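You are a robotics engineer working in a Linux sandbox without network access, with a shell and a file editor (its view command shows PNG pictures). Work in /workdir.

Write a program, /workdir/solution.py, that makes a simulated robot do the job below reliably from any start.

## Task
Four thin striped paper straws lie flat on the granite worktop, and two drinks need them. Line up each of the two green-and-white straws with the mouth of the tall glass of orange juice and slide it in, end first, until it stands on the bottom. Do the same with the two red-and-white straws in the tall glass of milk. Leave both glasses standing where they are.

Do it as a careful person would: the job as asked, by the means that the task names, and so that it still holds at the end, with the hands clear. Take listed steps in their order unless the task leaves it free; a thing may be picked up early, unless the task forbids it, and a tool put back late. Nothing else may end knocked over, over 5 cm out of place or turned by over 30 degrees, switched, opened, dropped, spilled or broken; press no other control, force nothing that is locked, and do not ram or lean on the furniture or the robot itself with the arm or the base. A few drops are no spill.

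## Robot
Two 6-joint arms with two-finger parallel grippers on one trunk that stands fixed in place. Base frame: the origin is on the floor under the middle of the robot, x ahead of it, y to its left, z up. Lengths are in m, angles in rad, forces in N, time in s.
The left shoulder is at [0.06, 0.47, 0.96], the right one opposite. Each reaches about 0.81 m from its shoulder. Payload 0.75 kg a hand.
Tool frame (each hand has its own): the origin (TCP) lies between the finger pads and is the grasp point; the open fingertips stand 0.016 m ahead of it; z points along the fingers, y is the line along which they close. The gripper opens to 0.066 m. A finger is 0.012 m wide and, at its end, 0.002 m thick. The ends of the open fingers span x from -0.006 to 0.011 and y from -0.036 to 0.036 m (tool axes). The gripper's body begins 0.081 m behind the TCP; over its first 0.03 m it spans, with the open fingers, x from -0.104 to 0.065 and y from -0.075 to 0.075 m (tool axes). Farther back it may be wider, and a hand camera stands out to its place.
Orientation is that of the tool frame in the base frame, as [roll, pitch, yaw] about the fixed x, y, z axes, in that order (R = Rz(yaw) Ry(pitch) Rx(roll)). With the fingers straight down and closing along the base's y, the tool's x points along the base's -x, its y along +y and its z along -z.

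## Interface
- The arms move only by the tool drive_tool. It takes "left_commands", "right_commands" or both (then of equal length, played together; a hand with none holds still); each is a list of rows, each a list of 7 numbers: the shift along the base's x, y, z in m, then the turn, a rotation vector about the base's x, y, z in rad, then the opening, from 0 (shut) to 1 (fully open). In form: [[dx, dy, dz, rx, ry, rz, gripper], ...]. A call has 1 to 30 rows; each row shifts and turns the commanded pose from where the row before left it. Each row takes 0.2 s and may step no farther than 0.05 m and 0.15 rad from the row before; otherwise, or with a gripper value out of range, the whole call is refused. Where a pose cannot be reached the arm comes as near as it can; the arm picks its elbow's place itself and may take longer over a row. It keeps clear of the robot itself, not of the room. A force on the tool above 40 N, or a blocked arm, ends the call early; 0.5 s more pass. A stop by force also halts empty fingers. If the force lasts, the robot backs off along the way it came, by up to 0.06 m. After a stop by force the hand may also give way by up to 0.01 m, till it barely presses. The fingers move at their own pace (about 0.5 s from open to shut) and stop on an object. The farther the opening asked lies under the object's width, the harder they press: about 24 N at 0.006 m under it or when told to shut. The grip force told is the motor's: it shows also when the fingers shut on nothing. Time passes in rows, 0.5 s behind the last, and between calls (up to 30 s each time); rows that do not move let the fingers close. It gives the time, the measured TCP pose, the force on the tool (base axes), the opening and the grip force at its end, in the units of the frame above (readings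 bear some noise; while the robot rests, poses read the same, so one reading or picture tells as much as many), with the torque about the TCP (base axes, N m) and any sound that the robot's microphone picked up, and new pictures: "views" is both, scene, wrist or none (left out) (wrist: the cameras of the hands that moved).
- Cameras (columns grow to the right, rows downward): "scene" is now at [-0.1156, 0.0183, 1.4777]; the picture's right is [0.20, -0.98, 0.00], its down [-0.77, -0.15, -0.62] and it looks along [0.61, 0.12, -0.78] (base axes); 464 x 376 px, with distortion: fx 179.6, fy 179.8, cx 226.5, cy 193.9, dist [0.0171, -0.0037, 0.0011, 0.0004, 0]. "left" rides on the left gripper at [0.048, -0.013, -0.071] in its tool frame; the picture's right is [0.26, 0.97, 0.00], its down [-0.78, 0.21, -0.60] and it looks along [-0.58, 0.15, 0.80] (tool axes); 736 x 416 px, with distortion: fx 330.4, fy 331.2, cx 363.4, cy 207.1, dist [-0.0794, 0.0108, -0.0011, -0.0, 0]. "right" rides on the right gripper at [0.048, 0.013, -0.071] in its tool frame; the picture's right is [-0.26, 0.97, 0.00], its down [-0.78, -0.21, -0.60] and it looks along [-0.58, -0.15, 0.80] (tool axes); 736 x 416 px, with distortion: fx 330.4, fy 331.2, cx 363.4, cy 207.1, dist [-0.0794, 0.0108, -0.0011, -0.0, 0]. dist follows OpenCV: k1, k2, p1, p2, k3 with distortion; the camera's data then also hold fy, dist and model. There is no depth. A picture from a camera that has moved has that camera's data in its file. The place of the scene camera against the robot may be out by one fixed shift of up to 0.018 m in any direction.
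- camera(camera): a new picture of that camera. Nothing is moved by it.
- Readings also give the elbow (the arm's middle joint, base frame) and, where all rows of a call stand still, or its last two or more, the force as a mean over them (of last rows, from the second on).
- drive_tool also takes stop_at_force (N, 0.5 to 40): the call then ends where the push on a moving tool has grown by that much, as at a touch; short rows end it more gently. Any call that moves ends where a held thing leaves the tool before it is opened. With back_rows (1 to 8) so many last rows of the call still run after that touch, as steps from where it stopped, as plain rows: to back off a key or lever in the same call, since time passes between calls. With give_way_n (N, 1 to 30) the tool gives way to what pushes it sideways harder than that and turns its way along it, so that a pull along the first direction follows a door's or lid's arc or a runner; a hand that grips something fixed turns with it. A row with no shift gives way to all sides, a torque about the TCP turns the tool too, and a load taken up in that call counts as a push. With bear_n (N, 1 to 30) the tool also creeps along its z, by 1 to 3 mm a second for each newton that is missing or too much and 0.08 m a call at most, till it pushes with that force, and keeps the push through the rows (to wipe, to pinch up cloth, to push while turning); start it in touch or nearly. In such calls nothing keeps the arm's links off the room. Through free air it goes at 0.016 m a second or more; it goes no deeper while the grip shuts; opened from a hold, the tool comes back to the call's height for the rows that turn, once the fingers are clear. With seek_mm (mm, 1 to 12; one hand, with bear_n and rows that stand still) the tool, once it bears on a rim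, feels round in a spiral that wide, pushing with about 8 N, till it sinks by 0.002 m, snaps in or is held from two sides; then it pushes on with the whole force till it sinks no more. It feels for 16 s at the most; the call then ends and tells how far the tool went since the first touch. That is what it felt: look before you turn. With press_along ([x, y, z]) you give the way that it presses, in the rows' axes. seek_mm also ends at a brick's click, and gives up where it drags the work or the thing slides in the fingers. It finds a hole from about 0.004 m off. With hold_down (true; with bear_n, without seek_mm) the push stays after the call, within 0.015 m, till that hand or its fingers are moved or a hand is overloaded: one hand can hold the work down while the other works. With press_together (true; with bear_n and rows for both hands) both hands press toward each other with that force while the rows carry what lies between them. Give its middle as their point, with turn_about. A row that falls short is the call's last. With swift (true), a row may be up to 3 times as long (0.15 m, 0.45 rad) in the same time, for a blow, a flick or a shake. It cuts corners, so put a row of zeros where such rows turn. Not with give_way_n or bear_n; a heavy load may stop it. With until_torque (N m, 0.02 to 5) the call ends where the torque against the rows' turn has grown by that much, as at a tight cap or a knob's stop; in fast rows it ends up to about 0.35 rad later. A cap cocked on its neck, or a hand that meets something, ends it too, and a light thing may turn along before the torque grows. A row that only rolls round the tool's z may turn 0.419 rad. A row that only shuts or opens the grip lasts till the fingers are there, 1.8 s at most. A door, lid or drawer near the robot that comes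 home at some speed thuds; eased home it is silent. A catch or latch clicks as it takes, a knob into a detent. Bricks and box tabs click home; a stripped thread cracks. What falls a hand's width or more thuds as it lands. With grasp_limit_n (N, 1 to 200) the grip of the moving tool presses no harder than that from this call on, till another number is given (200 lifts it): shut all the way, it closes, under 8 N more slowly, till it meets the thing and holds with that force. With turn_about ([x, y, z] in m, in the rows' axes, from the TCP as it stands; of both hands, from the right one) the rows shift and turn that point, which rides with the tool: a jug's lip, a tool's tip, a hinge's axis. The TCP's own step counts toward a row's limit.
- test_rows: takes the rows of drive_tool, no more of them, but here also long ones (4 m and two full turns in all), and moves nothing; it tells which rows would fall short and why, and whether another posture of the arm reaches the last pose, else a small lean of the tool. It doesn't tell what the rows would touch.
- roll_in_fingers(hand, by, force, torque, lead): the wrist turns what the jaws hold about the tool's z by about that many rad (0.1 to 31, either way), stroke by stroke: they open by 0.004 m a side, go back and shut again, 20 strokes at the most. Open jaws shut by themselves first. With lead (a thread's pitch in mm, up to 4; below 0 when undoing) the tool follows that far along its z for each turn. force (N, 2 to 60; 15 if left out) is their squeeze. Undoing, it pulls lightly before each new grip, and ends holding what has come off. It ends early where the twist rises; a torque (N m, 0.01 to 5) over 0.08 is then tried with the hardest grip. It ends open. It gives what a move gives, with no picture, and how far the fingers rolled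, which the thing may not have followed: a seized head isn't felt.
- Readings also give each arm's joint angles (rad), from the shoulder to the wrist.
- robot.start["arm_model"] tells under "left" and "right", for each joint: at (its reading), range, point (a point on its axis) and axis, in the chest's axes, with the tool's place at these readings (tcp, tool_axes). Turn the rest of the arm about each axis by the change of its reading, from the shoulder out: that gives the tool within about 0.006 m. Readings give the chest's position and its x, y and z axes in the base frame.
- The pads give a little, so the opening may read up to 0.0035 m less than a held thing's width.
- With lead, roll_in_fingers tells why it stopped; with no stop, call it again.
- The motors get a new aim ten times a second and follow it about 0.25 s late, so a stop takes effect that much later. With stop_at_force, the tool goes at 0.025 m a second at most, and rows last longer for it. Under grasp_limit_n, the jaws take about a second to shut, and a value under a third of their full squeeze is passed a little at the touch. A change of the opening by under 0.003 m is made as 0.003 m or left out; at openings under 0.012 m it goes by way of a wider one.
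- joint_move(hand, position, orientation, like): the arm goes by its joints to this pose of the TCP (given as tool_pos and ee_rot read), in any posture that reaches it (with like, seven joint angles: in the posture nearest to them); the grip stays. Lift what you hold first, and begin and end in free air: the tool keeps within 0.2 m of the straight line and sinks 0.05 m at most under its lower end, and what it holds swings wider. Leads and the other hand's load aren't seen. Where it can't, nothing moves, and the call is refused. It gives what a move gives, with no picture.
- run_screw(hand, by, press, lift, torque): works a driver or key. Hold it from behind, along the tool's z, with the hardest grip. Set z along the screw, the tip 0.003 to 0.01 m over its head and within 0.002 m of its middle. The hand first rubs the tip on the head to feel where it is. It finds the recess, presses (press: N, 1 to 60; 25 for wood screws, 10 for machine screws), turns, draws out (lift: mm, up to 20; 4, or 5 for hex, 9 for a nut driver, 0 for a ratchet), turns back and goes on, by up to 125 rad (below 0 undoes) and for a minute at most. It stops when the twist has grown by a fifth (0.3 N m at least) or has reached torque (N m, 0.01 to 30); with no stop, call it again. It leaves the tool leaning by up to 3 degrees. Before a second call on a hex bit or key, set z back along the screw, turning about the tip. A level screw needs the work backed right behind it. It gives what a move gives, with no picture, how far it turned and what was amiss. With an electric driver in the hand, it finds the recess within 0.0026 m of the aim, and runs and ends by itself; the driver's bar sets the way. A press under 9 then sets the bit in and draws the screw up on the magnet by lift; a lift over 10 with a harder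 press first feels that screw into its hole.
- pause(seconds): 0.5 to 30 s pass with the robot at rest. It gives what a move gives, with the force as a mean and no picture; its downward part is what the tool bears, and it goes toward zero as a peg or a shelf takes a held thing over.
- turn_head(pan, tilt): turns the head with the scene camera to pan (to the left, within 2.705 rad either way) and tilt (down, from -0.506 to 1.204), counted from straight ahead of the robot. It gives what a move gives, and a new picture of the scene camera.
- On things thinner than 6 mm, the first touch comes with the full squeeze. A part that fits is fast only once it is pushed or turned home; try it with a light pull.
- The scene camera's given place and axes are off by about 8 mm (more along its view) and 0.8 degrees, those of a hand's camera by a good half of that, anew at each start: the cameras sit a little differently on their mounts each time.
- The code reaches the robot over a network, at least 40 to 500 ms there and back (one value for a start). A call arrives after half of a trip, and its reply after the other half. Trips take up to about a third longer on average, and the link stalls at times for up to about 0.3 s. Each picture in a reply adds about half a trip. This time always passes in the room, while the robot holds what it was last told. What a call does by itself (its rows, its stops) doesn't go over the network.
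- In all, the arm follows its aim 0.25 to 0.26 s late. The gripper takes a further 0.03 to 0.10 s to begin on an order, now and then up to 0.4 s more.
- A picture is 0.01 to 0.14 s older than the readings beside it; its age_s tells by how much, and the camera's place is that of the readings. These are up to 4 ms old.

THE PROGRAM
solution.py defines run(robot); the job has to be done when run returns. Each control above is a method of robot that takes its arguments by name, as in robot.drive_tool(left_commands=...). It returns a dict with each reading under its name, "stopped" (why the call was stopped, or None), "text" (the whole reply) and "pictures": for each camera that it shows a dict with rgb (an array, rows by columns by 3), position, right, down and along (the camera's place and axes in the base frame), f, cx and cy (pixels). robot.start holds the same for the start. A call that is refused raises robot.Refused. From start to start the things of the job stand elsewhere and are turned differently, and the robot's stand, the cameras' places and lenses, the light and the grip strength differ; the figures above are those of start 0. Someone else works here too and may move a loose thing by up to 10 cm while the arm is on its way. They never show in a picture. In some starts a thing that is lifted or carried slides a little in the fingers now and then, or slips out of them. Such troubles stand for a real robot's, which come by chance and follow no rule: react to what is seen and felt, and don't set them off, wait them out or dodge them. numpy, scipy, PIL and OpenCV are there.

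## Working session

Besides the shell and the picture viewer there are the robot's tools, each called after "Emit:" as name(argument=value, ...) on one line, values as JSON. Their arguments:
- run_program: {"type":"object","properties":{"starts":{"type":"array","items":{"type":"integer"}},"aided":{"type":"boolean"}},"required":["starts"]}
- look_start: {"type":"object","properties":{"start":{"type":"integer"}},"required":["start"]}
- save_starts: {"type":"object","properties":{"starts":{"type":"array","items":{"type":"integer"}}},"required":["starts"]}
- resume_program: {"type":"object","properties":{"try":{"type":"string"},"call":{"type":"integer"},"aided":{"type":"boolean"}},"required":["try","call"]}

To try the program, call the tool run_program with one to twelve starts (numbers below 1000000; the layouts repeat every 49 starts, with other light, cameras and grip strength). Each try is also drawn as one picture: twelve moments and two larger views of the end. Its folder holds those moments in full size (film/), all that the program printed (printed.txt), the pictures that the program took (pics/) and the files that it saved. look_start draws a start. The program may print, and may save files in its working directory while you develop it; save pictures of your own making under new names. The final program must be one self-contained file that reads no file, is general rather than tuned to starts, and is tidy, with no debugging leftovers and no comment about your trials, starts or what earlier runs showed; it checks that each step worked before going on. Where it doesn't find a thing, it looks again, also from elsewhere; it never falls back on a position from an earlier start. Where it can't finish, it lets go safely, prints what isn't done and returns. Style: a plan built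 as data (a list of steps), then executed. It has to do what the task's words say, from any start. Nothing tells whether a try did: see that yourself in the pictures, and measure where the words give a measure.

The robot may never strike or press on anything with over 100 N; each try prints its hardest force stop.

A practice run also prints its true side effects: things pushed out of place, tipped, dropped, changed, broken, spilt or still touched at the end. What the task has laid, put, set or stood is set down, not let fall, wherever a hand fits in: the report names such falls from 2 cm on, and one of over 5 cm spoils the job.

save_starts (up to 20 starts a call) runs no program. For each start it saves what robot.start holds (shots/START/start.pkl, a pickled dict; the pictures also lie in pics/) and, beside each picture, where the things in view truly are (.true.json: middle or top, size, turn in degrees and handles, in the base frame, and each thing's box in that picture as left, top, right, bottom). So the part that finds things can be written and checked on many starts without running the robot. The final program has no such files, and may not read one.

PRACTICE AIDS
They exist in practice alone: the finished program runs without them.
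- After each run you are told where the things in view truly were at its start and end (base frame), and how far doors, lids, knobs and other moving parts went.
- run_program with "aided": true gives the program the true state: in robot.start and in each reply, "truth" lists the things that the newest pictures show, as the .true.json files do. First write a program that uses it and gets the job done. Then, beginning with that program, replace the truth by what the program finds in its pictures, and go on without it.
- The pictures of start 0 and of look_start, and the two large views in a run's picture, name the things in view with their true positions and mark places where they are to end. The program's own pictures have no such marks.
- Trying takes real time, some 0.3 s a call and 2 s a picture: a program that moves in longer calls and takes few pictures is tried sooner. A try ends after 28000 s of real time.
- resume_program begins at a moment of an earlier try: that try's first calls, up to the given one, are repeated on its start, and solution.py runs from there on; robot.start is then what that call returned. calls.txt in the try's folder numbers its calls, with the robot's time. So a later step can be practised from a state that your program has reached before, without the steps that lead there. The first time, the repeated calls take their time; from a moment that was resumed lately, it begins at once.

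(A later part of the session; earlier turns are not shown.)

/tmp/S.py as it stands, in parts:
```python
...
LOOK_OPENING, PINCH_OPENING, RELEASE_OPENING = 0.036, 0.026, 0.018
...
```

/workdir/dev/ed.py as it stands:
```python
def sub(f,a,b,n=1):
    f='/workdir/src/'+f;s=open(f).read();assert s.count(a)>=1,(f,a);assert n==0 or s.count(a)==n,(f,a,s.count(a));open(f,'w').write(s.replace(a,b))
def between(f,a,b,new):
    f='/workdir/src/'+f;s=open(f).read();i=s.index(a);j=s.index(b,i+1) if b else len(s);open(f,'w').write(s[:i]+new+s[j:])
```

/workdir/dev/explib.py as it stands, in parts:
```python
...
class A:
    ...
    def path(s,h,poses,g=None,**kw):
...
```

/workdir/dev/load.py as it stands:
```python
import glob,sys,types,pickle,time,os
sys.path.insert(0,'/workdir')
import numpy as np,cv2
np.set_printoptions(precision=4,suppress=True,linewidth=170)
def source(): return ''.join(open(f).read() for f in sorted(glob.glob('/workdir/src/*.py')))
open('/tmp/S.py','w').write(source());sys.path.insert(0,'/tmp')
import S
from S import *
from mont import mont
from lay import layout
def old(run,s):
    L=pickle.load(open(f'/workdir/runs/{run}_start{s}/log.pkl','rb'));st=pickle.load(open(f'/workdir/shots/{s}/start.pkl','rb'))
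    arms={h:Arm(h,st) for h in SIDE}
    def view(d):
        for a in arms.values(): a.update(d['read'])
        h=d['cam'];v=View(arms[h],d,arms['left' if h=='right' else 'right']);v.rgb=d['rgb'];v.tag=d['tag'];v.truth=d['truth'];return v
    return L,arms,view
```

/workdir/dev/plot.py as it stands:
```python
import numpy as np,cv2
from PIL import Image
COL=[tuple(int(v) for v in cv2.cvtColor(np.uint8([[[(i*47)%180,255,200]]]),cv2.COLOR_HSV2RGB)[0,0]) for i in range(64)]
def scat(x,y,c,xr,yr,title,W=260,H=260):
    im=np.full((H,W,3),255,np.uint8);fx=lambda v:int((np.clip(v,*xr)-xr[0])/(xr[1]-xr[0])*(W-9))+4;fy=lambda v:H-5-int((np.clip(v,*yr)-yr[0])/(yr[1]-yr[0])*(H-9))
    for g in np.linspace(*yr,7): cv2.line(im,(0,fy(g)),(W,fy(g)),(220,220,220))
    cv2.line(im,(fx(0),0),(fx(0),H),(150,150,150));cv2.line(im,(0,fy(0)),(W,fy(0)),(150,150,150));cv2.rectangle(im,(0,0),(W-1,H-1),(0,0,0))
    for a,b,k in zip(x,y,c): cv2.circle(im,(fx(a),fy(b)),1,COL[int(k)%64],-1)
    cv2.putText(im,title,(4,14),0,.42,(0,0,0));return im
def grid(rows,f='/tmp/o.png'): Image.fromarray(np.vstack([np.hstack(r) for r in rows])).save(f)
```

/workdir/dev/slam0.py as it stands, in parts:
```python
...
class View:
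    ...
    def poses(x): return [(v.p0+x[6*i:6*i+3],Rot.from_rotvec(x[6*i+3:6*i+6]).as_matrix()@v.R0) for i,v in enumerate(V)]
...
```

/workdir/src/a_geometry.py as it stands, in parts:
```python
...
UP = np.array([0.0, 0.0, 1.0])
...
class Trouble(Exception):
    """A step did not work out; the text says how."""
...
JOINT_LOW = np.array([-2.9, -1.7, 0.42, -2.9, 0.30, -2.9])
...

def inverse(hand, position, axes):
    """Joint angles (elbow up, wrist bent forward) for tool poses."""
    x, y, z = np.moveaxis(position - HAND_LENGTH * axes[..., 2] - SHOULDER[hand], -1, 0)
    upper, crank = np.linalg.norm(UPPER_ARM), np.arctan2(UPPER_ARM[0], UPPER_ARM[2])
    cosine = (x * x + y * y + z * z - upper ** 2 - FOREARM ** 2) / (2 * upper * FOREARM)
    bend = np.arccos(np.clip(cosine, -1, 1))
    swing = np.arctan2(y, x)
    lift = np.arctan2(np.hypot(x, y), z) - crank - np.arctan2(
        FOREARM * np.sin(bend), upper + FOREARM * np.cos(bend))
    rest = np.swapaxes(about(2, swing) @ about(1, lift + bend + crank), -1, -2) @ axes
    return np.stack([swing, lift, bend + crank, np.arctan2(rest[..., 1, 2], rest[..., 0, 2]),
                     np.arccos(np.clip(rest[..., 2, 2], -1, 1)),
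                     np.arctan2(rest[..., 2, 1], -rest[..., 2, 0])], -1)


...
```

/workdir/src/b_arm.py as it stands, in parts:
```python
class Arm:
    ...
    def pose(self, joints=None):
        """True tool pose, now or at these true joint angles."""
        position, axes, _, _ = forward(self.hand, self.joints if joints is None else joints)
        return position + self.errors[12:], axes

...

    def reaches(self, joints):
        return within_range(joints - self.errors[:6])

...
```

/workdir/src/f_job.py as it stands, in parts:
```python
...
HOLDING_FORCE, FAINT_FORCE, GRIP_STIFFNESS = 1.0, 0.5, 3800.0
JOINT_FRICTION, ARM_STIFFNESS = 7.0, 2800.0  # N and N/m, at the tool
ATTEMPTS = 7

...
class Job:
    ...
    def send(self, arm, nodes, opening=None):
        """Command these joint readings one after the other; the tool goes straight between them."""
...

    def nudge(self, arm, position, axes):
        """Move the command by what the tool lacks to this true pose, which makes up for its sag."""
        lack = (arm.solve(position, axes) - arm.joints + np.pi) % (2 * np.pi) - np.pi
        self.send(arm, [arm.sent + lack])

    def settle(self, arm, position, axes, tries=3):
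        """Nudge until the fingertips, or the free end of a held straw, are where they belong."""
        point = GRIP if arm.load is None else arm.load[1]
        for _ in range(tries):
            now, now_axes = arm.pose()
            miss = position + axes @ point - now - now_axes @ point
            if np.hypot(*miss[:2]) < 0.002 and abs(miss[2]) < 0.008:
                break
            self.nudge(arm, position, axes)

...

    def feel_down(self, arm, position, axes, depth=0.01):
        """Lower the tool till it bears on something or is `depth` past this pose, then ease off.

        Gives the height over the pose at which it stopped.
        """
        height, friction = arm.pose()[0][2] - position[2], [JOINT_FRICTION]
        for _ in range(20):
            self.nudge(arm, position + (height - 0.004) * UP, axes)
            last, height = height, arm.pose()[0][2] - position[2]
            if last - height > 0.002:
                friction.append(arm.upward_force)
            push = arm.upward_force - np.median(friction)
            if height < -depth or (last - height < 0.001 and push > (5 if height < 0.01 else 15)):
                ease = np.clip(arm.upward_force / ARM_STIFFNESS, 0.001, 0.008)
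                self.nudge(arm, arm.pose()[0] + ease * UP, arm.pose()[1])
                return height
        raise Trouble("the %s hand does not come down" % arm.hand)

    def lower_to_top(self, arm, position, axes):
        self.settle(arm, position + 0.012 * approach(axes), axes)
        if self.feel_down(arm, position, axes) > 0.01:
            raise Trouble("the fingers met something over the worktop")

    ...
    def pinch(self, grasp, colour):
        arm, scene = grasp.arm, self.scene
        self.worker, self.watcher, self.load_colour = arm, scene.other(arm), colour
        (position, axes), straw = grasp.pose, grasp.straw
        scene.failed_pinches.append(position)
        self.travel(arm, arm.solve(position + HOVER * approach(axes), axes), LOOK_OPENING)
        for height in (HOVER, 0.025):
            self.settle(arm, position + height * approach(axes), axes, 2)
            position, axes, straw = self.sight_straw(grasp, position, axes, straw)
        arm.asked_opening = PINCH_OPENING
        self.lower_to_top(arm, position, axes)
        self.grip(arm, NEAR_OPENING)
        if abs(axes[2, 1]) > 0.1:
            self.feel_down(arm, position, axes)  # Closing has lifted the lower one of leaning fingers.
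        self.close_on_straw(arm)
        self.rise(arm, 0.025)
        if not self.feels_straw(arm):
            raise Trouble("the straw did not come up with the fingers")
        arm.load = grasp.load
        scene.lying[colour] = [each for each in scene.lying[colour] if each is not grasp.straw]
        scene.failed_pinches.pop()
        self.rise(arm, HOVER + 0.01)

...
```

```bash
cd /workdir; cat src/c_views.py src/d_find.py
```

```text
# ---------------------------------------------------------------- pictures and the map

MAP_CORNER, MAP_SIZE, CELL = np.array([0.15, -0.66]), (520, 900), 0.0015


def camera_pose(picture):
    axes = np.array([picture["right"], picture["down"], picture["along"]], float).T
    return np.array(picture["position"], float), Rotation.from_matrix(axes).as_matrix()


def map_points(cells, height=TOP):
    """Points of the base frame for map cells (row, column)."""
    flat = MAP_CORNER + CELL * np.asarray(cells, float)
    return np.concatenate([flat, np.full(flat.shape[:-1] + (1,), height)], -1)


def map_lookup(layer, points):
    cells = np.round((points[..., :2] - MAP_CORNER) / CELL).astype(int)
    return layer[np.clip(cells[..., 0], 0, MAP_SIZE[0] - 1), np.clip(cells[..., 1], 0, MAP_SIZE[1] - 1)]


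@functools.lru_cache
def map_layer(height):
    """Points of the base frame for all map cells."""
    return np.float32(map_points(np.moveaxis(np.indices(MAP_SIZE), 0, -1), height))


def blur(image, sigma):
    return cv2.GaussianBlur(image, (0, 0), sigma)


def disc(radius):
    return cv2.getStructuringElement(cv2.MORPH_ELLIPSE, (2 * int(radius) + 1,) * 2)


def sample(image, pixels):
    """Values of a picture at pixel positions (..., 2); zero outside it."""
    flat = np.ascontiguousarray(pixels, np.float32).reshape(-1, pixels.shape[-2], 2)
    values = [cv2.remap(image, flat[i:i + 30000], None, cv2.INTER_LINEAR)
              for i in range(0, len(flat), 30000)]
    return np.concatenate(values).reshape(pixels.shape[:-1])


def roughness(shade, fine, coarse, window):
    """Local median of the detail between two scales, in thousandths."""
    detail = np.abs(blur(shade, fine) - blur(shade, coarse))
    return cv2.medianBlur(np.uint8(np.minimum(detail * 1000, 255)), window)


def peak_offset(grid, i, j):
    """Where between the cells the peak at (i, j) lies."""
    if not (0 < i < grid.shape[0] - 1 and 0 < j < grid.shape[1] - 1):
        return np.zeros(2)
    return np.array([0.5 * (a - c) / (a - 2 * b + c - 1e-9)
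                     for a, b, c in (grid[i - 1:i + 2, j], grid[i, j - 1:j + 2])])


class Lens:
    def __init__(self, picture):
        self.focal = np.array([picture["f"], picture.get("fy", picture["f"])])
        self.centre = np.array([picture["cx"], picture["cy"]])
        self.distortion = np.array(picture.get("dist", np.zeros(5)), float)
        self.size = picture["rgb"].shape[1::-1]
        # A coarse grid of unit rays, one for each square of 4 x 4 pixels.
        pixels = np.stack(np.meshgrid(*(np.arange(1.5, size, 4) for size in self.size)), -1)
        flat = cv2.undistortPoints(((pixels - self.centre) / self.focal).reshape(-1, 1, 2),
                                   np.eye(3), self.distortion).reshape(pixels.shape)
        self.rays = unit(np.concatenate([flat, np.ones_like(flat[..., :1])], -1))

    def pixels(self, points):
        """Pixel positions of points in the camera's frame."""
        depth = np.maximum(points[..., 2], 1e-4)
        x, y = points[..., 0] / depth, points[..., 1] / depth
        k1, k2, p1, p2 = self.distortion[:4].tolist()
        square = np.minimum(x * x + y * y, 4)
        scale = 1 + square * (k1 + k2 * square)
        bent = np.stack([x * scale + 2 * p1 * x * y + p2 * (square + 2 * x * x),
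                         y * scale + 2 * p2 * x * y + p1 * (square + 2 * y * y)], -1)
        bent *= self.focal
        bent += self.centre
        return np.clip(bent, -1e4, 1e4)


class Shot:
    """Where a hand's camera stood for a picture, and the grain of the granite that it saw."""

    def __init__(self, arm, picture):
        self.arm = arm
        eye, eye_axes = camera_pose(picture)
        tool_axes = eye_axes @ arm.mount[1].T
        self.read_joints = inverse(arm.hand, eye - tool_axes @ arm.mount[0], tool_axes)
        self.eye, self.axes = arm.camera(self.read_joints)
        self.covered = self.grain = None

    def rays_to(self, cells):
        return unit((map_points(cells) - self.eye) @ self.axes)

    def hits(self, rays):
        """Where rays meet the worktop, and how that moves with the camera's pose."""
        rays = rays @ self.axes.T
        spans = rays * ((TOP - self.eye[2]) / rays[:, 2:])
        by_shift = np.eye(3)[:2] - (rays[:, :2] / rays[:, 2:])[:, :, None] * UP
        by_turn = np.cross(spans[:, None, :], by_shift)
        return (self.eye + spans)[:, :2], np.concatenate([by_shift, by_turn], -1)


class View:
    """A picture of a hand's camera: its shot, and what each pixel looks like."""

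    def __init__(self, arm, picture, other_arm):
        self.shot, self.lens = Shot(arm, picture), arm.lens
        centres, radii = other_arm.balls(other_arm.joints, other_arm.opening)
        towards = (centres - self.eye) @ self.shot.axes
        tangent = np.sqrt(np.maximum((towards ** 2).sum(1) - radii ** 2, 0))
        hidden = arm.finger_mask(arm.opening) | (self.lens.rays @ towards.T > tangent).any(-1)
        self.clear = cv2.resize(np.float32(~hidden), self.lens.size, interpolation=cv2.INTER_LINEAR)

        colour = picture["rgb"].astype(np.float32) + 8
        self.shade = np.log(colour.mean(2))
        grain, speckle = (roughness(self.shade, *scale) for scale in ((1.0, 4.0, 15), (0.8, 1.6, 7)))
        light = cv2.medianBlur(picture["rgb"].max(2), 11)
        grainy = (grain > 14) & (light > 0.4 * np.percentile(light, 90)) & (self.clear > 0.5)
        grey = np.median(colour[grainy] if grainy.sum() > 500 else colour.reshape(-1, 3), axis=0)
        red, green, blue = np.moveaxis(colour / grey, -1, 0)
        tint = blur(np.abs(np.log(red / blue)), 3.0)
        self.granite = cv2.erode(np.uint8(grainy & (tint < 0.16)), disc(3))
        self.looks = {
            "green": green - np.maximum(red, blue),
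            "red": red - green - 2 * np.maximum(green - blue, 0),
            "juice": np.uint8((green > 1.35 * blue) & (red > 1.05 * green) & (red > 0.6)),
            "milk": np.uint8((speckle < 8) & (green > 0.7) & (tint < 0.3)),
            "rim": np.clip(cv2.morphologyEx(self.shade, cv2.MORPH_BLACKHAT, disc(4)), 0, 0.9)}

    @property
    def eye(self):
        return self.shot.eye

    def pixels(self, points):
        eye, axes = (part.astype(points.dtype) for part in (self.eye, self.shot.axes))
        return self.lens.pixels((points - eye) @ axes)

    def sees(self, points):
        return sample(self.clear, self.pixels(points))

    def without(self, straw, colour):
        """This view with a known straw blanked out."""
        points, rest = along(straw, 100), np.ones_like(self.clear)
        radii = 0.5 + self.lens.focal[0] * STRAW_RADIUS / np.linalg.norm(points - self.eye, axis=1)
        for pixel, radius in zip(self.pixels(points), radii):
            cv2.circle(rest, np.round(pixel).astype(int).tolist(), round(radius), 0.0, -1)
        view = copy.copy(self)
        view.clear, view.looks = self.clear * rest, {colour: self.looks[colour] * rest}
        return view

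    def flatten(self):
        """Lay the granite's grain out on the map, as the shot's pose has it."""
        points = map_layer(TOP)
        pixels, spans = self.pixels(points), points - np.float32(self.eye)
        footprint = np.einsum("ijk,ijk->ij", spans, spans) / (self.eye[2] - TOP) / self.lens.focal[0]
        covered = np.float32((sample(self.granite, pixels) > 0) & (footprint < 0.004))
        shade = sample(blur(self.shade, 0.7), pixels) * covered
        fine, coarse = (blur(shade, s) / (blur(covered, s) + 1e-6) for s in (0.8, 5.0))
        self.shot.covered, self.shot.grain = np.uint8(covered), (fine - coarse) * covered


def match_grain(first, second, reach, half=11):
    """Rays of two shots to the same patches of granite, searched within `reach` cells."""
    whole = cv2.erode(first.covered, np.ones((2 * half - 3,) * 2)) * second.covered
    edge = half + reach
    cells = np.argwhere(whole[edge:-edge:12, edge:-edge:12]) * 12 + edge
    found = []
    for i, j in cells[::len(cells) // 80 + 1]:
        fit = cv2.matchTemplate(second.grain[i - edge:i + edge + 1, j - edge:j + edge + 1],
                                first.grain[i - half:i + half + 1, j - half:j + half + 1],
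                                cv2.TM_CCOEFF_NORMED)
        u, v = np.unravel_index(fit.argmax(), fit.shape)
        if fit[u, v] > 0.55 and min(u, v) > 0 and max(u, v) < 2 * reach:
            du, dv = peak_offset(fit, u, v)
            found.append((i, j, i + u + du - reach, j + v + dv - reach))
    if len(found) < 8:
        return None
    found = np.array(found)
    warp, agree = cv2.findHomography(found[:, :2], found[:, 2:], cv2.RANSAC, 1.3)
    if warp is None or agree.sum() < 8:
        return None
    found = found[agree.ravel() > 0]
    return first.rays_to(found[:, :2]), second.rays_to(found[:, 2:])


class Worktop:
    """Ties the shots together by the granite, which also calibrates the arms."""

    POSE_SPREAD = np.array([0.0012] * 3 + [0.004] * 3)
    LATER_SHOTS = 20

    def __init__(self, arms, views):
        self.arms, self.survey = arms, [view.shot for view in views]
        self.shots = list(self.survey)
        for reach in (40, 8, 3):
            for view in views:
                view.flatten()
            self.ties = self.tie(itertools.combinations(self.survey, 2), reach)
            self.adjust()
        if len({shot for tie in self.ties for shot in tie[:2]}) < 0.7 * len(views):
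            raise Trouble("the pictures of the worktop do not fit together")
        for view in views:
            view.flatten()
        total = sum(shot.grain for shot in self.survey)
        bare = np.zeros(MAP_SIZE, np.uint8)
        for shot in self.survey:
            rest = total - shot.grain
            energy = blur(shot.grain ** 2, 3.0) * blur(rest ** 2, 3.0)
            bare |= blur(shot.grain * rest, 3.0) > 0.7 * np.sqrt(energy + 1e-6)
        bare = cv2.morphologyEx(bare, cv2.MORPH_OPEN, disc(0.006 / CELL))
        bare = cv2.morphologyEx(bare, cv2.MORPH_CLOSE, disc(0.012 / CELL))
        # Distance from each cell to what is not bare granite, and to what of that is behind the edge.
        self.room = cv2.distanceTransform(bare, cv2.DIST_L2, 5) * CELL
        before_edge = 1 - np.maximum.accumulate(bare, axis=0)
        self.to_clutter = cv2.distanceTransform(bare | before_edge, cv2.DIST_L2, 5) * CELL

    @staticmethod
    def tie(pairs, reach):
        matches = [(first, second, match_grain(first, second, reach)) for first, second in pairs]
        return [(first, second, *rays) for first, second, rays in matches if rays]

    def add(self, view):
        view.flatten()
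        self.shots = self.survey + (self.shots[len(self.survey):] + [view.shot])[-self.LATER_SHOTS:]
        self.ties = [tie for tie in self.ties if tie[0] in self.shots]
        self.ties += self.tie([(view.shot, known) for known in self.survey], 8)
        view.shot.covered = view.shot.grain = None
        self.adjust()

    def adjust(self):
        """Least squares for all camera poses and both arms' errors."""
        poses = 6 * len(self.shots)
        slot = {shot: np.arange(6 * i, 6 * i + 6) for i, shot in enumerate(self.shots)}
        slot.update({arm: poses + np.arange(15 * i, 15 * i + 15) for i, arm in enumerate(self.arms)})
        for _ in range(4):
            normal, gradient = np.zeros((poses + 30,) * 2), np.zeros(poses + 30)

            def include(owners, slope, miss):
                index = np.concatenate([slot[owner] for owner in owners])
                normal[np.ix_(index, index)] += slope.T @ slope
                gradient[index] += slope.T @ miss

            for arm in self.arms:
                include([arm], np.diag(1 / arm.ERROR_SPREAD), arm.errors / arm.ERROR_SPREAD)
                own = [shot for shot in self.shots if shot.arm is arm]
                misses = np.array([self.pose_misses(arm, own, arm.errors + step)
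                                   for step in np.vstack([np.zeros(15), 1e-5 * np.eye(15)])])
                for i, shot in enumerate(own):
                    slope = np.c_[np.eye(6), (misses[1:, i] - misses[0, i]).T / 1e-5]
                    include([shot, arm], slope / self.POSE_SPREAD[:, None],
                            misses[0, i] / self.POSE_SPREAD)
            for first, second, rays, other_rays in self.ties:
                (spots, slope), (others, other_slope) = first.hits(rays), second.hits(other_rays)
                miss = spots - others
                weight = 1 / (0.001 * (1 + (miss ** 2).sum(1, keepdims=True) / 0.001 ** 2) ** 0.25)
                slope = np.concatenate([slope, -other_slope], -1) * weight[:, :, None]
                include([first, second], slope.reshape(-1, 12), (miss * weight).ravel())

            step = -np.linalg.solve(normal, gradient)
            for arm in self.arms:
                arm.errors = arm.errors + step[slot[arm]]
            for shot in self.shots:
                shot.eye = shot.eye + step[slot[shot][:3]]
                shot.axes = turn(step[slot[shot][3:]]) @ shot.axes

    @staticmethod
    def pose_misses(arm, shots, errors):
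        eyes, axes = arm.camera(np.array([shot.read_joints for shot in shots]), errors)
        return np.c_[np.array([shot.eye for shot in shots]) - eyes,
                     turn_between(axes, np.array([shot.axes for shot in shots]))]


# ---------------------------------------------------------------- finding things

def find_glass(views, drink, near=None):
    """Middle of the mouth of the glass with this drink, or None.  The rim shows as a dark ring."""
    off_rim = np.hypot(*(np.indices((57, 57)) - 28)) * CELL - RIM_RADIUS
    ring, flanks = np.exp(-(off_rim / 0.0015) ** 2), np.exp(-((abs(off_rim) - 0.005) / 0.002) ** 2)
    ring, flanks = ring / ring.sum(), flanks / flanks.sum()
    dark, seen = 0, 0
    for view in views:
        pixels = view.pixels(map_layer(RIM))
        clear = sample(view.clear, pixels)
        dark, seen = dark + sample(view.looks["rim"], pixels) * clear, seen + clear
    score = cv2.filter2D(dark, -1, ring - flanks) / np.sqrt(cv2.filter2D(seen, -1, ring) + 0.5)
    if near is not None:
        score[np.linalg.norm(map_layer(RIM) - near, axis=-1) > 0.13] = 0
    peaks = np.argwhere((score == cv2.dilate(score, disc(8))) & (score > 0.05))
    body = np.concatenate([0.017 * heading(np.arange(8) * np.pi / 4) + UP * height
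                           for height in np.linspace(BOTTOM + 0.01, LEVEL - 0.005, 3)])
    for i, j in sorted(peaks, key=lambda cell: -score[tuple(cell)])[:12]:
        mouth = map_points(np.array([i, j]) + peak_offset(score, i, j), RIM)
        # Less evidence is asked for where the glass is known to have stood.
        known = near is not None and np.linalg.norm(mouth - near) < 0.006
        least_score, least_fill = (0.05, 0.15) if known else (0.11, 0.35)
        points = mouth - RIM * UP + body
        clear = np.array([view.sees(points) for view in views])
        filled = np.array([sample(view.looks[drink], view.pixels(points)) for view in views])
        if score[i, j] > least_score and clear.sum() > 8 and np.average(filled, None, clear) > least_fill:
            return mouth
    return None


def straw_evidence(view, colour, ends, above=0.0):
    """How straws with these ends (..., 2, 3) fit a view.

    Gives, for each stripe's length of them, whether it is in sight and whether it stands out
    in this colour, and for each straw how well the stripes keep their known pitch.
    """
    axis = unit(ends[..., 1:, :] - ends[..., :1, :])
    lengths = (np.arange(88) + 0.5) * STRAW_LENGTH / 88
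    points = ends[..., :1, :] + lengths[:, None] * axis
    across = STRAW_RADIUS * unit(np.cross(axis, view.eye - ends[..., :1, :]))
    face = view.pixels(points + np.cross(across, axis))
    edge = view.pixels(points + np.cross(across, axis) + across) - face

    def per_stripe(values):
        return values.reshape(values.shape[:-1] + (22, 4)).mean(-1)

    inner, other_inner, outer, other_outer = (
        per_stripe(sample(view.looks[colour], face + k * edge)) for k in (0.5, -0.5, 2.0, -2.0))
    contrast = (inner + other_inner) / 2 - np.maximum(outer, other_outer)
    clear = sample(view.clear, face) * (points[..., 2] > above)
    shade = sample(view.shade, face)
    ripple = (shade - np.repeat(per_stripe(shade), 4, -1)) * clear
    ripple /= np.repeat(np.sqrt(per_stripe(ripple ** 2) + 0.05 ** 2), 4, -1)
    stripes = np.abs((ripple * np.exp(2j * np.pi * lengths / STRIPE_PITCH)).mean(-1)) * np.sqrt(2)
    return per_stripe(clear), contrast / (np.abs(contrast) + 0.05), stripes


def straw_score(views, colour, ends, above=0.0, doubt=0.15):
    total = 0
    for view in views:
        clear, coloured, stripes = straw_evidence(view, colour, ends, above)
        total = total + (clear * (coloured - doubt)).mean(-1) + 0.5 * stripes
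    return total


def straw_shown(views, colour, ends, above=0.0):
    """The share of this straw that the views bear out, and the share that they deny."""
    clear, coloured, _ = (np.array(part) for part in
                          zip(*(straw_evidence(view, colour, ends, above) for view in views)))
    shown = ((clear > 0.7) & (coloured > 0.35)).any(0)
    return shown.mean(), ((clear > 0.7).any(0) & ~shown).mean()


def best_fit(score, guesses, rounds=14):
    """Improve on the best of the guesses by mixing them (differential evolution)."""
    random = np.random.default_rng(1)
    scores = np.concatenate([score(guesses[i:i + 500]) for i in range(0, len(guesses), 500)])
    for _ in range(rounds):
        best = np.argsort(-scores)[:24]
        guesses, scores = guesses[best], scores[best]
        base, first, second = guesses[random.integers(0, [[8], [24], [24]], (3, 120))]
        mixed = base + random.uniform(0.1, 1.0, (120, 1)) * (first - second)
        mixed += 0.15 * guesses.std(0) * random.standard_normal(mixed.shape)
        guesses, scores = np.vstack([guesses, mixed]), np.r_[scores, score(mixed)]
    return guesses[scores.argmax()]


def scatter(middle, spread, count):
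    return middle + spread * np.random.default_rng(0).standard_normal((count, len(middle)))


def lying_ends(x, y, yaw, height=TOP + STRAW_RADIUS):
    middle = np.stack([x, y, height + 0 * x], -1)[..., None, :]
    return middle + np.array([[-0.5], [0.5]]) * STRAW_LENGTH * heading(yaw)[..., None, :]


def refine_lying(views, colour, ends):
    """The straw on the worktop that fits the views best near these ends, or None."""
    views = [view for view in views if view.sees(along(ends, 10)).mean() > 0.15]
    if not views:
        return None
    middle, axis = ends.mean(0), unit(ends[1] - ends[0])
    yaw = np.arctan2(axis[1], axis[0])

    def place(fit):
        shift, aside, swing = np.moveaxis(fit, -1, 0)
        return lying_ends(middle[0] + shift * axis[0] - aside * axis[1],
                          middle[1] + shift * axis[1] + aside * axis[0], yaw + swing)

    fit = best_fit(lambda fit: straw_score(views, colour, place(fit)) - 0.3 * np.abs(fit[:, 0]),
                   scatter(np.zeros(3), [0.015, 0.002, 0.02], 300), rounds=7)
    shown, denied = straw_shown(views, colour, place(fit))
    striped = max(straw_evidence(view, colour, place(fit))[2] for view in views)
    return place(fit) if shown > 0.3 and denied < 0.45 * shown and striped > 0.35 * shown else None


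def find_lying(views, colour):
    """Ends of all straws of this colour that lie on the worktop in these views."""
    points = map_layer(TOP + STRAW_RADIUS)
    ridge, seen = 0, 0
    for view in views:
        pixels = view.pixels(points)
        clear = sample(view.clear, pixels)
        coloured = blur(sample(view.looks[colour], pixels) * clear, 1.5)
        thin = cv2.morphologyEx(np.maximum(coloured, 0), cv2.MORPH_TOPHAT, disc(6))
        ridge, seen = ridge + np.minimum(thin, 0.12), seen + clear
    ridge = ridge / (seen + 0.2)
    spots, weights = points[ridge > 0.03], ridge[ridge > 0.03]
    straws = []
    for _ in range(5):
        if len(spots) < 60:
            break
        ends = strongest_bar(spots, weights)
        straw = refine_lying(views, colour, ends)
        if straw is not None and not any(same_straw(straw, known) for known in straws):
            straws.append(straw)
        rest = distance_to_segment(spots, ends if straw is None else straw) > 0.008
        spots, weights = spots[rest], weights[rest]
    return straws


def strongest_bar(spots, weights):
    """Ends of the straw-sized bar that covers most of the weighted spots."""
    best, step = (0, None), np.array([STRAW_LENGTH / 33, 0.002])
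    for yaw in np.radians(np.arange(180)):
        axes = about(2, yaw)[:2, :2]
        flat = spots[:, :2] @ axes
        low = flat.min(0) - 17 * step
        cells = ((flat - low) / step).astype(int)
        grid = np.zeros(cells.max(0) + 18, np.float32)
        np.add.at(grid, tuple(cells.T), weights)
        grid = cv2.boxFilter(grid, -1, (3, 33), normalize=False, borderType=cv2.BORDER_CONSTANT)
        if grid.max() > best[0]:
            cell = np.array(np.unravel_index(grid.argmax(), grid.shape))
            best = grid.max(), lying_ends(*(axes @ (low + (cell + 0.5) * step)), yaw)
    return best[1]


def same_straw(ends, other):
    return distance_to_segment(along(ends, 9), other)[2:-2].max() < 0.008


def find_held(views, colour, pose, expected, above=0.0):
    """Ends (tool frame; the gripped end first) of the straw in the fingers, or None."""
    axis = unit(expected[1] - expected[0])
    pitch = np.arctan2(axis[2], -axis[0])
    stub = (GRIP - expected[0]) @ axis

    def place(fit):
        stub, pitch, depth, aside, skew = np.moveaxis(fit, -1, 0)
        axis = unit(np.stack([-np.cos(pitch), skew, np.sin(pitch)], -1))
        middle = GRIP + np.stack([depth * np.sin(pitch), aside, depth * np.cos(pitch)], -1)
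        lengths = np.stack([-stub, STRAW_LENGTH - stub], -1)[..., None]
        return middle[..., None, :] + lengths * axis[..., None, :]

    middle = np.array([stub, pitch, 0, 0, 0])

    def score(fit):
        prior = (((fit - middle) / [0.03, 0.5, 0.006, 0.004, 0.05]) ** 2).sum(1)
        return straw_score(views, colour, pose[0] + place(fit) @ pose[1].T, above, 0.3) - 0.02 * prior

    fit = best_fit(score, np.vstack([scatter(middle, [0.005, 0.05, 0.003, 0.0015, 0.012], 1500),
                                     scatter(middle, [0.02, 0.4, 0.004, 0.0015, 0.012], 3500)]), 20)
    shown, denied = straw_shown(views, colour, pose[0] + place(fit) @ pose[1].T, above)
    return place(fit) if shown > 0.35 and denied < 0.5 * shown else None


def find_standing(views, colour, mouth, most):
    """Ends (the foot first) of up to `most` straws of this colour that stand in the glass."""
    def place(fit):
        foot = mouth + np.concatenate([fit[..., :2], BOTTOM - RIM + fit[..., 4:]], -1)
        crossing = mouth + np.concatenate([fit[..., 2:4], 0 * fit[..., 4:]], -1)
        return np.stack([foot, foot + STRAW_LENGTH * unit(crossing - foot)], -2)

    def score(fit):
        radii = np.stack([np.hypot(fit[:, 0], fit[:, 1]), np.hypot(fit[:, 2], fit[:, 3])])
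        amiss = np.maximum(radii - BORE_RADIUS, 0).sum(0) + np.maximum(-0.005 - fit[:, 4], 0)
        return straw_score(views, colour, place(fit), OVER_DRINK, 0.3) - 40 * amiss - np.abs(fit[:, 4])

    random = np.random.default_rng(2)
    feet = BORE_RADIUS * np.sqrt(random.uniform(size=(5000, 1))) * heading(random.uniform(0, 7, 5000))
    leans = random.uniform(0.022, BORE_RADIUS, (5000, 1)) * heading(random.uniform(0, 7, 5000))
    guesses = np.c_[feet[:, :2], leans[:, :2], random.exponential(0.005, 5000)]
    straws = []
    for _ in range(most):
        ends = place(best_fit(score, guesses, 20))
        shown, denied = straw_shown(views, colour, ends, OVER_DRINK)
        if shown < 0.3 or denied > 0.4 * shown or ends[0, 2] > BOTTOM + 0.02:
            break
        straws.append(ends)
        views = [view.without(ends, colour) for view in views]
    return straws
```

```bash
cd /workdir; cat dev/hook.py dev/ed.py dev/rp.py; ls dev; ls runs | tail -30
```

```text
# ======== development hook ========
import pickle as _pk, traceback as _tb, time as _tm
_LOG=open('dev.txt','w');_EV=[];_ST={'t':0,'truth':None,'n':0}
def _w(*a):
    with np.printoptions(precision=4,suppress=True,linewidth=250): print('%6.1f'%_ST['t'],*a,file=_LOG,flush=True)
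class _Robot:
    def __init__(s,r): s._r=r;s.start=r.start;s.Refused=r.Refused;s.keep('start',{},r.start)
    def keep(s,name,kw,rep):
        d={k:v for k,v in rep.items() if k!='pictures'};d['pictures']={c:{k:v for k,v in p.items() if k!='rgb'} for c,p in (rep.get('pictures') or {}).items()}
        _EV.append((name,kw,d));_ST['t']=rep.get('t',_ST['t']);_ST['n']=len(_EV)-1
        if rep.get('truth'): _ST['truth']=rep['truth']
        tx=rep.get('text','')
        extra=[l for l in tx.split('\n') if not l.startswith(('t:','left','right','chest','head'))]
        extra+=[l for l in tx.split('\n') if 'out of reach' in l]
        if name in('drive_tool','joint_move') and (rep.get('stopped') or extra): _w('   REPLY',rep.get('stopped'),extra)
    def __getattr__(s,name):
        f=getattr(s._r,name)
        def g(**kw):
            rep=f(**kw);s.keep(name,kw,rep);return rep
        return g
def _wrap(owner,name,after=None,before=None):
    f=owner[name] if isinstance(owner,dict) else getattr(owner,name)
    def g(*a,**k):
        if before: before(*a,**k)
        r=f(*a,**k)
        if after: after(r,*a,**k)
        return r
    if isinstance(owner,dict): owner[name]=g
    else: setattr(owner,name,g)
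def _sent(r,job,arm,poses,*a,**k):
    _CALLS.append(('send',[],(arm.hand,_ST['n'],len(poses),arm.anchored),{},(arm.sent,arm.read_joints,arm.pose()[0])))
    p,R=arm.pose()
    _w('   #%d'%_ST['n'],arm.hand[0],'p',p,'lag',((forward(arm.hand,arm.read_joints)[0]-forward(arm.hand,arm.sent)[0])*1e3).round(1),((arm.read_joints-arm.sent)*1e3).round().astype(int),'F %.0f'%arm.upward_force,'op %.1f/%.1f/%.1f'%(arm.asked_opening*1e3,arm.opening*1e3,arm.squeeze),'' if arm.load is None else 'foot %s'%(p+R@arm.load[1]).round(4),'q',arm.joints.round(2))
_wrap(Job,'send',_sent)
def _nudged(r,job,arm,p,R):
    pt=GRIP if arm.load is None else arm.load[1];n,A=arm.pose();_w('        miss',((n+A@pt-p-R@pt)*1e3).round(1),np.degrees(turn_between(R,A)).round(1))
_wrap(Job,'nudge',_nudged)
def _pic(v,job,arm):
    wt=job.scene.worktop;e,A=arm.camera(v.shot.read_joints)
    _w('   #%d PIC'%_ST['n'],arm.hand,'ties',wt and sum(t[0] is v.shot for t in wt.ties),'off',((v.eye-e)*1e3).round(1),np.degrees(turn_between(A,v.shot.axes)).round(2));v.n=_ST['n'];_LAST[:]=[v];_CALLS.append(('pic',_vs([v]),(),{},None))
    if wt:
        for t in _ST['truth'] or []:
            if t['name']=='paper straw' and (t['centre'][2]>.905): _w('        TRUE',t)
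_wrap(Job,'picture',_pic)
for _n in [n for n in vars(Job) if n in 'survey pick_up pinch lay_down line_up enter slide_down let_go check_standing withdraw recover look_at park feel_down look_around inspect_glass give_up close_on_straw anchor'.split()]:
    _wrap(Job,_n,(lambda n:lambda r,*a,**k:r is not None and n=='feel_down' and _w('  touch at',r))(_n),(lambda n:lambda job,*a,**k:_w(n.upper(),[x for x in a if isinstance(x,(str,int))]))(_n))
_wrap(Job,'survey',lambda r,job:_w(job.scene.glasses,job.scene.lying,[(np.degrees(a.errors[:6]).round(1),(a.errors[6:9]*1e3).round(1)) for a in job.arms]))
_CALLS=[];_LAST=[]
def _vs(views): return [(v.n,v.shot.arm.hand,v.eye,v.shot.axes,v.shot.arm.errors) for v in views]
def _rec(n):
    def after(r,views,*a,**k):
        _CALLS.append((n,_vs(views),a,k,r));_w('  ',n,[v.n for v in views],a[0],'->',None if r is None else np.array(r).round(4).tolist())
    return after
for _n in ('find_glass','find_held','find_standing','find_lying'): _wrap(globals(),_n,_rec(_n))
_wrap(Job,'sight_straw',lambda r,job,g,p,R,s:(_w('   sight',((r[2]-s)*1e3).round(1).tolist(),'shift',((r[0]-p)*1e3).round(1)),_CALLS.append(('sight',_vs(_LAST),(job.load_colour,s),{},r[2]))))
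_wrap(Scene,'best_grasp',lambda g,*a,**k:_w('   grasp',g and (g.arm.hand,round(g.cost,2),g.pose[0],g.pose[1][:,2],g.load.round(4).tolist())))
_wrap(Job,'line_up',lambda r,job,*a:_w('   way cost',job.way.cost,'feet',(job.way.feet-job.scene.glasses[DRINKS[a[0]]]).round(4).tolist(),'leans',job.way.leans.round(2).tolist(),'pointing',job.way.pointing))
_run=run;_print=print
def print(*a,**k):
    if 'file' not in k: _w('PRINT',*a)
    _print(*a,**k)
def run(robot):
    try: _run(_Robot(robot))
    except Exception: _w(_tb.format_exc());raise
    finally: _w('END cpu',_tm.process_time(),__import__('resource').getrusage(0)[:3]);_pk.dump((_EV,_CALLS),open('log.pkl','wb'))
def sub(f,a,b,n=1):
    f='/workdir/src/'+f;s=open(f).read();assert s.count(a)>=1,(f,a);assert n==0 or s.count(a)==n,(f,a,s.count(a));open(f,'w').write(s.replace(a,b))
def between(f,a,b,new):
    f='/workdir/src/'+f;s=open(f).read();i=s.index(a);j=s.index(b,i+1) if b else len(s);open(f,'w').write(s[:i]+new+s[j:])
"""replay helper: views of a run by dev call number"""
from load import *
import json
from PIL import Image
class Run:
    def __init__(s,name):
        s.d='/workdir/runs/'+name;s.EV,s.CALLS=pickle.load(open(s.d+'/log.pkl','rb'))
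        files=[f for f in sorted(glob.glob(s.d+'/pics/*.png'),key=lambda f:int(os.path.basename(f).split('_')[0])) if not os.path.basename(f).startswith('000')]
        cams=[i for i,e in enumerate(s.EV) if i and e[2].get('pictures')]
        s.file=dict(zip(cams,files))
        st=dict(s.EV[0][2]);st['pictures']={c:dict(p,rgb=np.array(Image.open(s.d+'/pics/000_%s.png'%c).convert('RGB'))) for c,p in st['pictures'].items()}
        s.start=st;s.arms={h:Arm(h,st) for h in SIDE}
        s.poses={}
        for c in s.CALLS:
            for n,h,e,A,err in c[1]: s.poses.setdefault(n,(h,e,A,err))
    def rgb(s,n): return np.array(Image.open(s.file[n]).convert('RGB'))
    def reading(s,n):
        return next(s.EV[i][2] for i in range(n,-1,-1) if 'left_tool_pos' in s.EV[i][2])
    def view(s,n,pose=None):
        h=list(s.EV[n][2]['pictures'])[0];p=dict(s.EV[n][2]['pictures'][h],rgb=s.rgb(n))
        for a in s.arms.values():
            a.update(s.reading(n))
            near=[k for k in s.poses if s.poses[k][0]==a.hand]
            if near: a.errors=s.poses[min(near,key=lambda k:abs(k-n))][3]
        s.arms[h].load=np.zeros((2,3)) if s.arms[h].opening<.007 else None
        v=View(s.arms[h],p,s.arms['left' if h=='right' else 'right']);v.rgb=p['rgb'];v.n=n
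        if pose is None and n in s.poses: pose=s.poses[n]
        if pose is not None: v.shot.eye,v.shot.axes=pose[1:3]
        return v
    def call(s,name,n):
        c=next(c for c in s.CALLS if c[0]==name and c[1][-1][0]==n)
        return [s.view(x[0],x[1:]) for x in c[1]],c[2],c[3],c[4]
def draw(v,things,scale=1):
    im=cv2.resize(v.rgb,None,fx=scale,fy=scale,interpolation=cv2.INTER_CUBIC)
    for pts,col in things:
        for p in v.pixels(np.asarray(pts)): cv2.circle(im,tuple(np.int32((p+.5)*scale)),2,col,-1)
    return im
def save(ims,name='/tmp/o.png',cols=2):
    ims=list(ims)
    while len(ims)%cols and len(ims)>1: ims.append(ims[0]*0)
    Image.fromarray(np.vstack([np.hstack(ims[i:i+cols]) for i in range(0,len(ims),cols)])).save(name)
closings.py
ed.py
exp_dent.py
exp_sync.py
explib.py
feels.py
feels2.py
grip.py
hook.py
kin.py
load.py
plot.py
replay.py
rp.py
slam0.py
squeeze.py
t1.py
t10.py
t11.py
t12.py
t13.py
t2.py
t20.py
t21.py
t22.py
t23.py
t3.py
t30.py
t31.py
t32.py
t33.py
t34.py
t35.py
t36.py
t4.py
t5.py
t6.py
t7.py
t8.py
t9.py
023_start44
023_start5
023_start8
024_start1
024_start21
024_start22
024_start28
024_start31
024_start40
024_start5
024_start8
025_start28
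025_start40
025_start8
026_start21
026_start28
026_start31
026_start40
026_start5
026_start8
027_start1
027_start31
028_start1
028_start2
028_start3
028_start31
028_start4
028_start40
028_start6
028_start8
```

```bash
cd /workdir; cat dev/t33.py dev/t35.py dev/t36.py; grep -n -A40 "PINCH" runs/028_start31/dev.txt | grep -v PIC | cut -c1-200 | sed -n 1,10p; python dev/t33.py 028 31 2>&1 | head -60
```

```text
import sys,glob,re
for d in sorted(glob.glob('/workdir/runs/%s_start%s'%(sys.argv[1],sys.argv[2] if len(sys.argv)>2 else '*'))):
    print(d.split('/')[-1])
    L=open(d+'/dev.txt').read().split('\n');out=None;inp=False
    for l in L:
        if ' PINCH' in l: inp=True
        if 'FEEL_DOWN' in l and out is None and inp: out=[];la=None
        r=re.search(r'#(\d+) (\w) p \[(.*?)\] lag \[(.*?)\].*F (\S+) op ([\d.]+)/([\d.]+)/([\d.]+)',l)
        if r and out is not None:
            z=float(r[3].split()[2]);lag=float(r[4].split()[2])
            out.append(('<%s>'%r[6] if r[6]!=la else '')+'%.1f/%.0f/%s'%((z-.9)*1e3,lag,r[5])+('(%s)'%r[8] if float(r[8])>.9 else ''));la=r[6]
        if ('PRINT' in l or 'CLOSE_ON' in l) and out: print('   ',' '.join(out));out=None;inp=False
from load import *
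from plot import *
D=[]
for ri,f in enumerate(sorted(glob.glob('/workdir/runs/%s_start*/log.pkl'%sys.argv[1]))):
    EV,C=pickle.load(open(f,'rb'));last={}
    for c in C:
        if c[0]!='send': continue
        h,n,k,anch=c[2];s,q,p=c[4]
        if h in last and anch and last[h][2] and p[2]>.922:
            s0,q0,_=last[h];r=np.hypot(*(forward(h,q)[3]-SHOULDER[h])[:2])
            D.append(np.r_[ri*2+(h=='left'),k,r,q-s,q-q0,s-s0,q0-s0,q])
        last[h]=(s,q,anch)
D=np.array(D);np.save('/tmp/lag.npy',D);sm=(D[:,1]==1)&(np.abs(D[:,15:21]).max(1)>0);r=(-.06,.06);E=D[sm]
rows=[[scat(E[:,9+j],E[:,3+j],E[:,0],r,r,'q%d lag vs moved'%j) for j in range(6)],[scat(E[:,15+j],E[:,9+j],E[:,0],r,r,'moved vs commanded') for j in range(6)]]
x=[]
for j in (1,2):
    for sg in (1,-1):
        F=E[sg*E[:,9+j]>.006];x.append(scat(F[:,2],F[:,3+j],F[:,0],(0,.65),r,'q%d dir %d lag vs wrist radius'%(j,sg)))
F=E[E[:,10]<-.006];x.append(scat(F[:,28],F[:,4],F[:,0],(-.6,1.1),r,'q1 - lag vs q1'));F=E[E[:,10]>.006];x.append(scat(F[:,28],F[:,4],F[:,0],(-.6,1.1),r,'q1 + lag vs q1'))
grid(rows+[x])
for j in range(6): print(j,[np.percentile(E[sg*E[:,9+j]>.006,3+j],[10,50,90]).round(3) for sg in (1,-1)])
from rp import *
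R=Run(sys.argv[1]);ims=[]
for n in map(int,sys.argv[2:]):
    views,a,k,r=R.call('find_held',n);colour,pose,exp=a[:3]
    new=find_held(views,*a);print(n,'exp',exp.round(4).tolist(),'\n  old',None if r is None else r.round(4).tolist(),'\n  new',None if new is None else new.round(4).tolist())
    for v in views:
        im=draw(v,[(along(pose[0]+x@pose[1].T,12),c) for x,c in ((r,(255,0,255)),(new,(0,255,255))) if x is not None]).astype(float);im[...,1]+=40*(1-v.clear);ims.append(np.uint8(np.clip(im,0,255)))
save(ims)
45:  62.8 PINCH ['green']
46-  66.1    #29 l p [0.4766 0.3046 0.97  ] lag [-3.1  3.1 -6. ] [ 5  2 18 -2 -2 -4] F -1 op 36.0/36.0/0.0  q [-0.38  0.34  1.4  -0.    1.41  0.77]
47-  66.9    #30 l p [0.4803 0.3008 0.975 ] lag [-2.3  2.3 -7.2] [ 3  6 15  0 -3  1] F -4 op 36.0/36.0/0.1  q [-0.39  0.34  1.38  0.    1.42  0.77]
48-  66.9         miss [ 0.7 -0.7 -1. ] [ 0.1 -0.  -0.4]
50-  66.9    sight [[-0.1, 0.8, 0.0], [0.2, 0.9, 0.0]] shift [0.1 0.9 0. ]
51-  68.1    #32 l p [0.4817 0.3001 0.9487] lag [-0.9  0.2  0.6] [-1 -1 -1  1  6  3] F 5 op 36.0/36.0/0.1  q [-0.39  0.36  1.45  0.    1.32  0.77]
52-  68.1         miss [ 2.1 -2.3  7.6] [-0.2 -0.7 -0.3]
53-  68.9    #33 l p [0.4793 0.3016 0.9395] lag [-1.5 -0.6 -0.9] [-3  0  4  2  1  3] F 4 op 36.0/36.0/0.0  q [-0.38  0.37  1.47  0.    1.31  0.77]
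54-  68.9         miss [-0.5 -0.8 -1.5] [ 0.  -0.  -0.1]
56-  68.9    sight [[0.5, -0.4, 0.0], [0.5, -0.4, 0.0]] shift [ 0.5 -0.4  0. ]
028_start31
    <26.0>23.7/-1/6 20.0/-1/6 15.5/-1/11 15.5/2/18 15.7/-4/1 <13.0>15.7/-4/-1
    <26.0>19.1/-7/-3 18.9/-4/15(2.0) 18.9/-9/1(1.1) <13.0>19.0/-9/-1 16.9/-7/12 16.8/-3/9 16.8/1/5 16.8/5/12 16.8/9/6 16.7/13/20 17.0/6/5
    <26.0>23.5/-17/3 19.2/-17/3 18.4/-14/0 18.5/-10/-0 18.4/-6/5 17.0/-3/5 15.1/-1/7 15.1/3/5 15.1/7/11(1.4) 15.0/3/5 <13.0>14.9/3/6(2.7)
    <26.0>23.6/-2/4 20.2/-1/6 14.7/-3/10 14.7/1/12 14.7/-3/5 <13.0>14.9/-3/5(1.1)
```

```bash
cd /workdir; cat > /tmp/e1.py <<'EOF'
import sys; sys.path.insert(0,'/workdir/dev')
from ed import *
sub('b_arm.py','''def inverse(hand, position, axes):
    """Joint angles (elbow up, wrist bent forward) for tool poses."""''','''def inverse(hand, position, axes, least_elbow=0.0):
    """Joint angles (elbow up, wrist bent forward) for tool poses, or as near as the elbow allows."""''') if 'def inverse' in open('/workdir/src/b_arm.py').read() else sub('a_geometry.py','''def inverse(hand, position, axes):
    """Joint angles (elbow up, wrist bent forward) for tool poses."""''','''def inverse(hand, position, axes, least_elbow=0.0):
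    """Joint angles (elbow up, wrist bent forward) for tool poses, or as near as the elbow allows."""''')
sub('a_geometry.py','bend = np.arccos(np.clip(cosine, -1, 1))','bend = np.maximum(np.arccos(np.clip(cosine, -1, 1)), least_elbow - crank)')
sub('b_arm.py','''    def reaches(self, joints):''','''    def lack(self, position, axes):
        """How far the joints have to turn to come as near as they can to this true pose."""
        goal = inverse(self.hand, position - self.errors[12:], axes, JOINT_LOW[2] + self.errors[2])
        return (goal - self.joints + np.pi) % (2 * np.pi) - np.pi

    def reaches(self, joints):''')
between('f_job.py','    def nudge(self','    def settle(','''    def nudge(self, arm, position, axes, lowering=False):
        """Move the command by what the tool lacks to this true pose, which makes up for its sag.

        First the play is taken up, within which friction keeps a joint from following.
        """
        lack, lag = arm.lack(position, axes), arm.read_joints - arm.sent
        lag = np.where(lack > 0.003, np.minimum(lag, LAG_FORWARD), lag)
        if not lowering:
            lag = np.where(lack < -0.003, np.maximum(lag, LAG_BACKWARD), lag)
        taut = arm.read_joints - lag
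        self.send(arm, [taut, taut + lack] if np.abs(taut - arm.sent).max() > 0.005 else [taut + lack])

''')
sub('f_job.py','''JOINT_FRICTION, ARM_STIFFNESS = 7.0, 2800.0  # N and N/m, at the tool
''','''# Shoulder and elbow begin to follow only once their reading lies this far over their command.
LAG_FORWARD = np.array([np.inf, 0.008, 0.005, np.inf, np.inf, np.inf])
LAG_BACKWARD = np.array([-np.inf, 0.037, 0.012, -np.inf, -np.inf, -np.inf])
''')
between('f_job.py','    def feel_down(self','    def lower_to_top(','''    def feel_down(self, arm, position, axes, depth=0.01):
        """Lower the tool till it bears on something or is `depth` past this pose, then ease off.

        Gives the height over the pose at which it stopped.
        """
        height, followed, stalls = arm.pose()[0][2] - position[2], arm.sent, 0
        for _ in range(20):
            self.nudge(arm, position + (height - 0.0035) * UP, axes, lowering=True)
            last, height = height, arm.pose()[0][2] - position[2]
            stalls = stalls + 1 if last - height < 0.0012 else 0
            if stalls == 0 or height > last + 0.002:
                followed = arm.sent
            if height < -depth:
                return height
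            if stalls >= (2 if height < 0.008 else 3):
                self.send(arm, [(2 * followed + arm.sent) / 3])
                return height
        raise Trouble("the %s hand does not come down" % arm.hand)

''')
sub('f_job.py','''        arm.asked_opening = PINCH_OPENING
        self.lower_to_top(arm, position, axes)
''','''        arm.asked_opening = PINCH_OPENING
        # Of leaning fingers only the lower one can push the straw, so it is set down nearer to it.
        position = position + 0.009 * axes[2, 1] * axes[:, 1]
        self.lower_to_top(arm, position, axes)
''')
EOF
python /tmp/e1.py; grep -n "def inverse" -A3 src/*.py; grep -n "_nudged" dev/hook.py; grep -n "REPLY" runs/02[678]_*/dev.txt | cut -c1-260 | head -30
```

```text
src/a_geometry.py:102:def inverse(hand, position, axes, least_elbow=0.0):
src/a_geometry.py-103-    """Joint angles (elbow up, wrist bent forward) for tool poses, or as near as the elbow allows."""
src/a_geometry.py-104-    x, y, z = np.moveaxis(position - HAND_LENGTH * axes[..., 2] - SHOULDER[hand], -1, 0)
src/a_geometry.py-105-    upper, crank = np.linalg.norm(UPPER_ARM), np.arctan2(UPPER_ARM[0], UPPER_ARM[2])
37:def _nudged(r,job,arm,p,R):
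39:_wrap(Job,'nudge',_nudged)
runs/026_start21/dev.txt:233: 226.9    REPLY stopped in row 1 (right hand): the held thing left the tool; the commanded pose is now the measured one ['stopped in row 1 (right hand): the held thing left the tool; the commanded pose is now the measured one']
runs/026_start21/dev.txt:519: 457.3    REPLY stopped in row 1 (right hand): the held thing left the tool; the commanded pose is now the measured one ['stopped in row 1 (right hand): the held thing left the tool; the commanded pose is now the measured one']
runs/026_start31/dev.txt:648: 576.9    REPLY stopped in row 1 (right hand): the held thing left the tool; the commanded pose is now the measured one ['stopped in row 1 (right hand): the held thing left the tool; the commanded pose is now the measured one']
runs/026_start40/dev.txt:462: 474.9    REPLY stopped in row 1 (left hand): the held thing left the tool; the commanded pose is now the measured one ['stopped in row 1 (left hand): the held thing left the tool; the commanded pose is now the measured one']
runs/026_start40/dev.txt:876: 868.2    REPLY stopped in row 1 (right hand): the held thing left the tool; the commanded pose is now the measured one ['stopped in row 1 (right hand): the held thing left the tool; the commanded pose is now the measured one']
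runs/026_start5/dev.txt:452: 428.7    REPLY stopped in row 1 (left hand): the held thing left the tool; the commanded pose is now the measured one ['stopped in row 1 (left hand): the held thing left the tool; the commanded pose is now the measured one']
runs/026_start8/dev.txt:434: 455.0    REPLY stopped in row 1 (left hand): the held thing left the tool; the commanded pose is now the measured one ['stopped in row 1 (left hand): the held thing left the tool; the commanded pose is now the measured one']
runs/026_start8/dev.txt:841: 811.3    REPLY stopped in row 1 (right hand): the held thing left the tool; the commanded pose is now the measured one ['stopped in row 1 (right hand): the held thing left the tool; the commanded pose is now the measured one']
runs/028_start3/dev.txt:341: 240.2    REPLY stopped in row 1 (left hand): the held thing left the tool; the commanded pose is now the measured one ['stopped in row 1 (left hand): the held thing left the tool; the commanded pose is now the measured one']
runs/028_start4/dev.txt:389: 251.0    REPLY stopped in row 1 (right hand): the held thing left the tool; the commanded pose is now the measured one ['stopped in row 1 (right hand): the held thing left the tool; the commanded pose is now the measured one']
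runs/028_start6/dev.txt:577: 349.9    REPLY stopped in row 1 (right hand): the held thing left the tool; the commanded pose is now the measured one ['stopped in row 1 (right hand): the held thing left the tool; the commanded pose is now the measured one']
```

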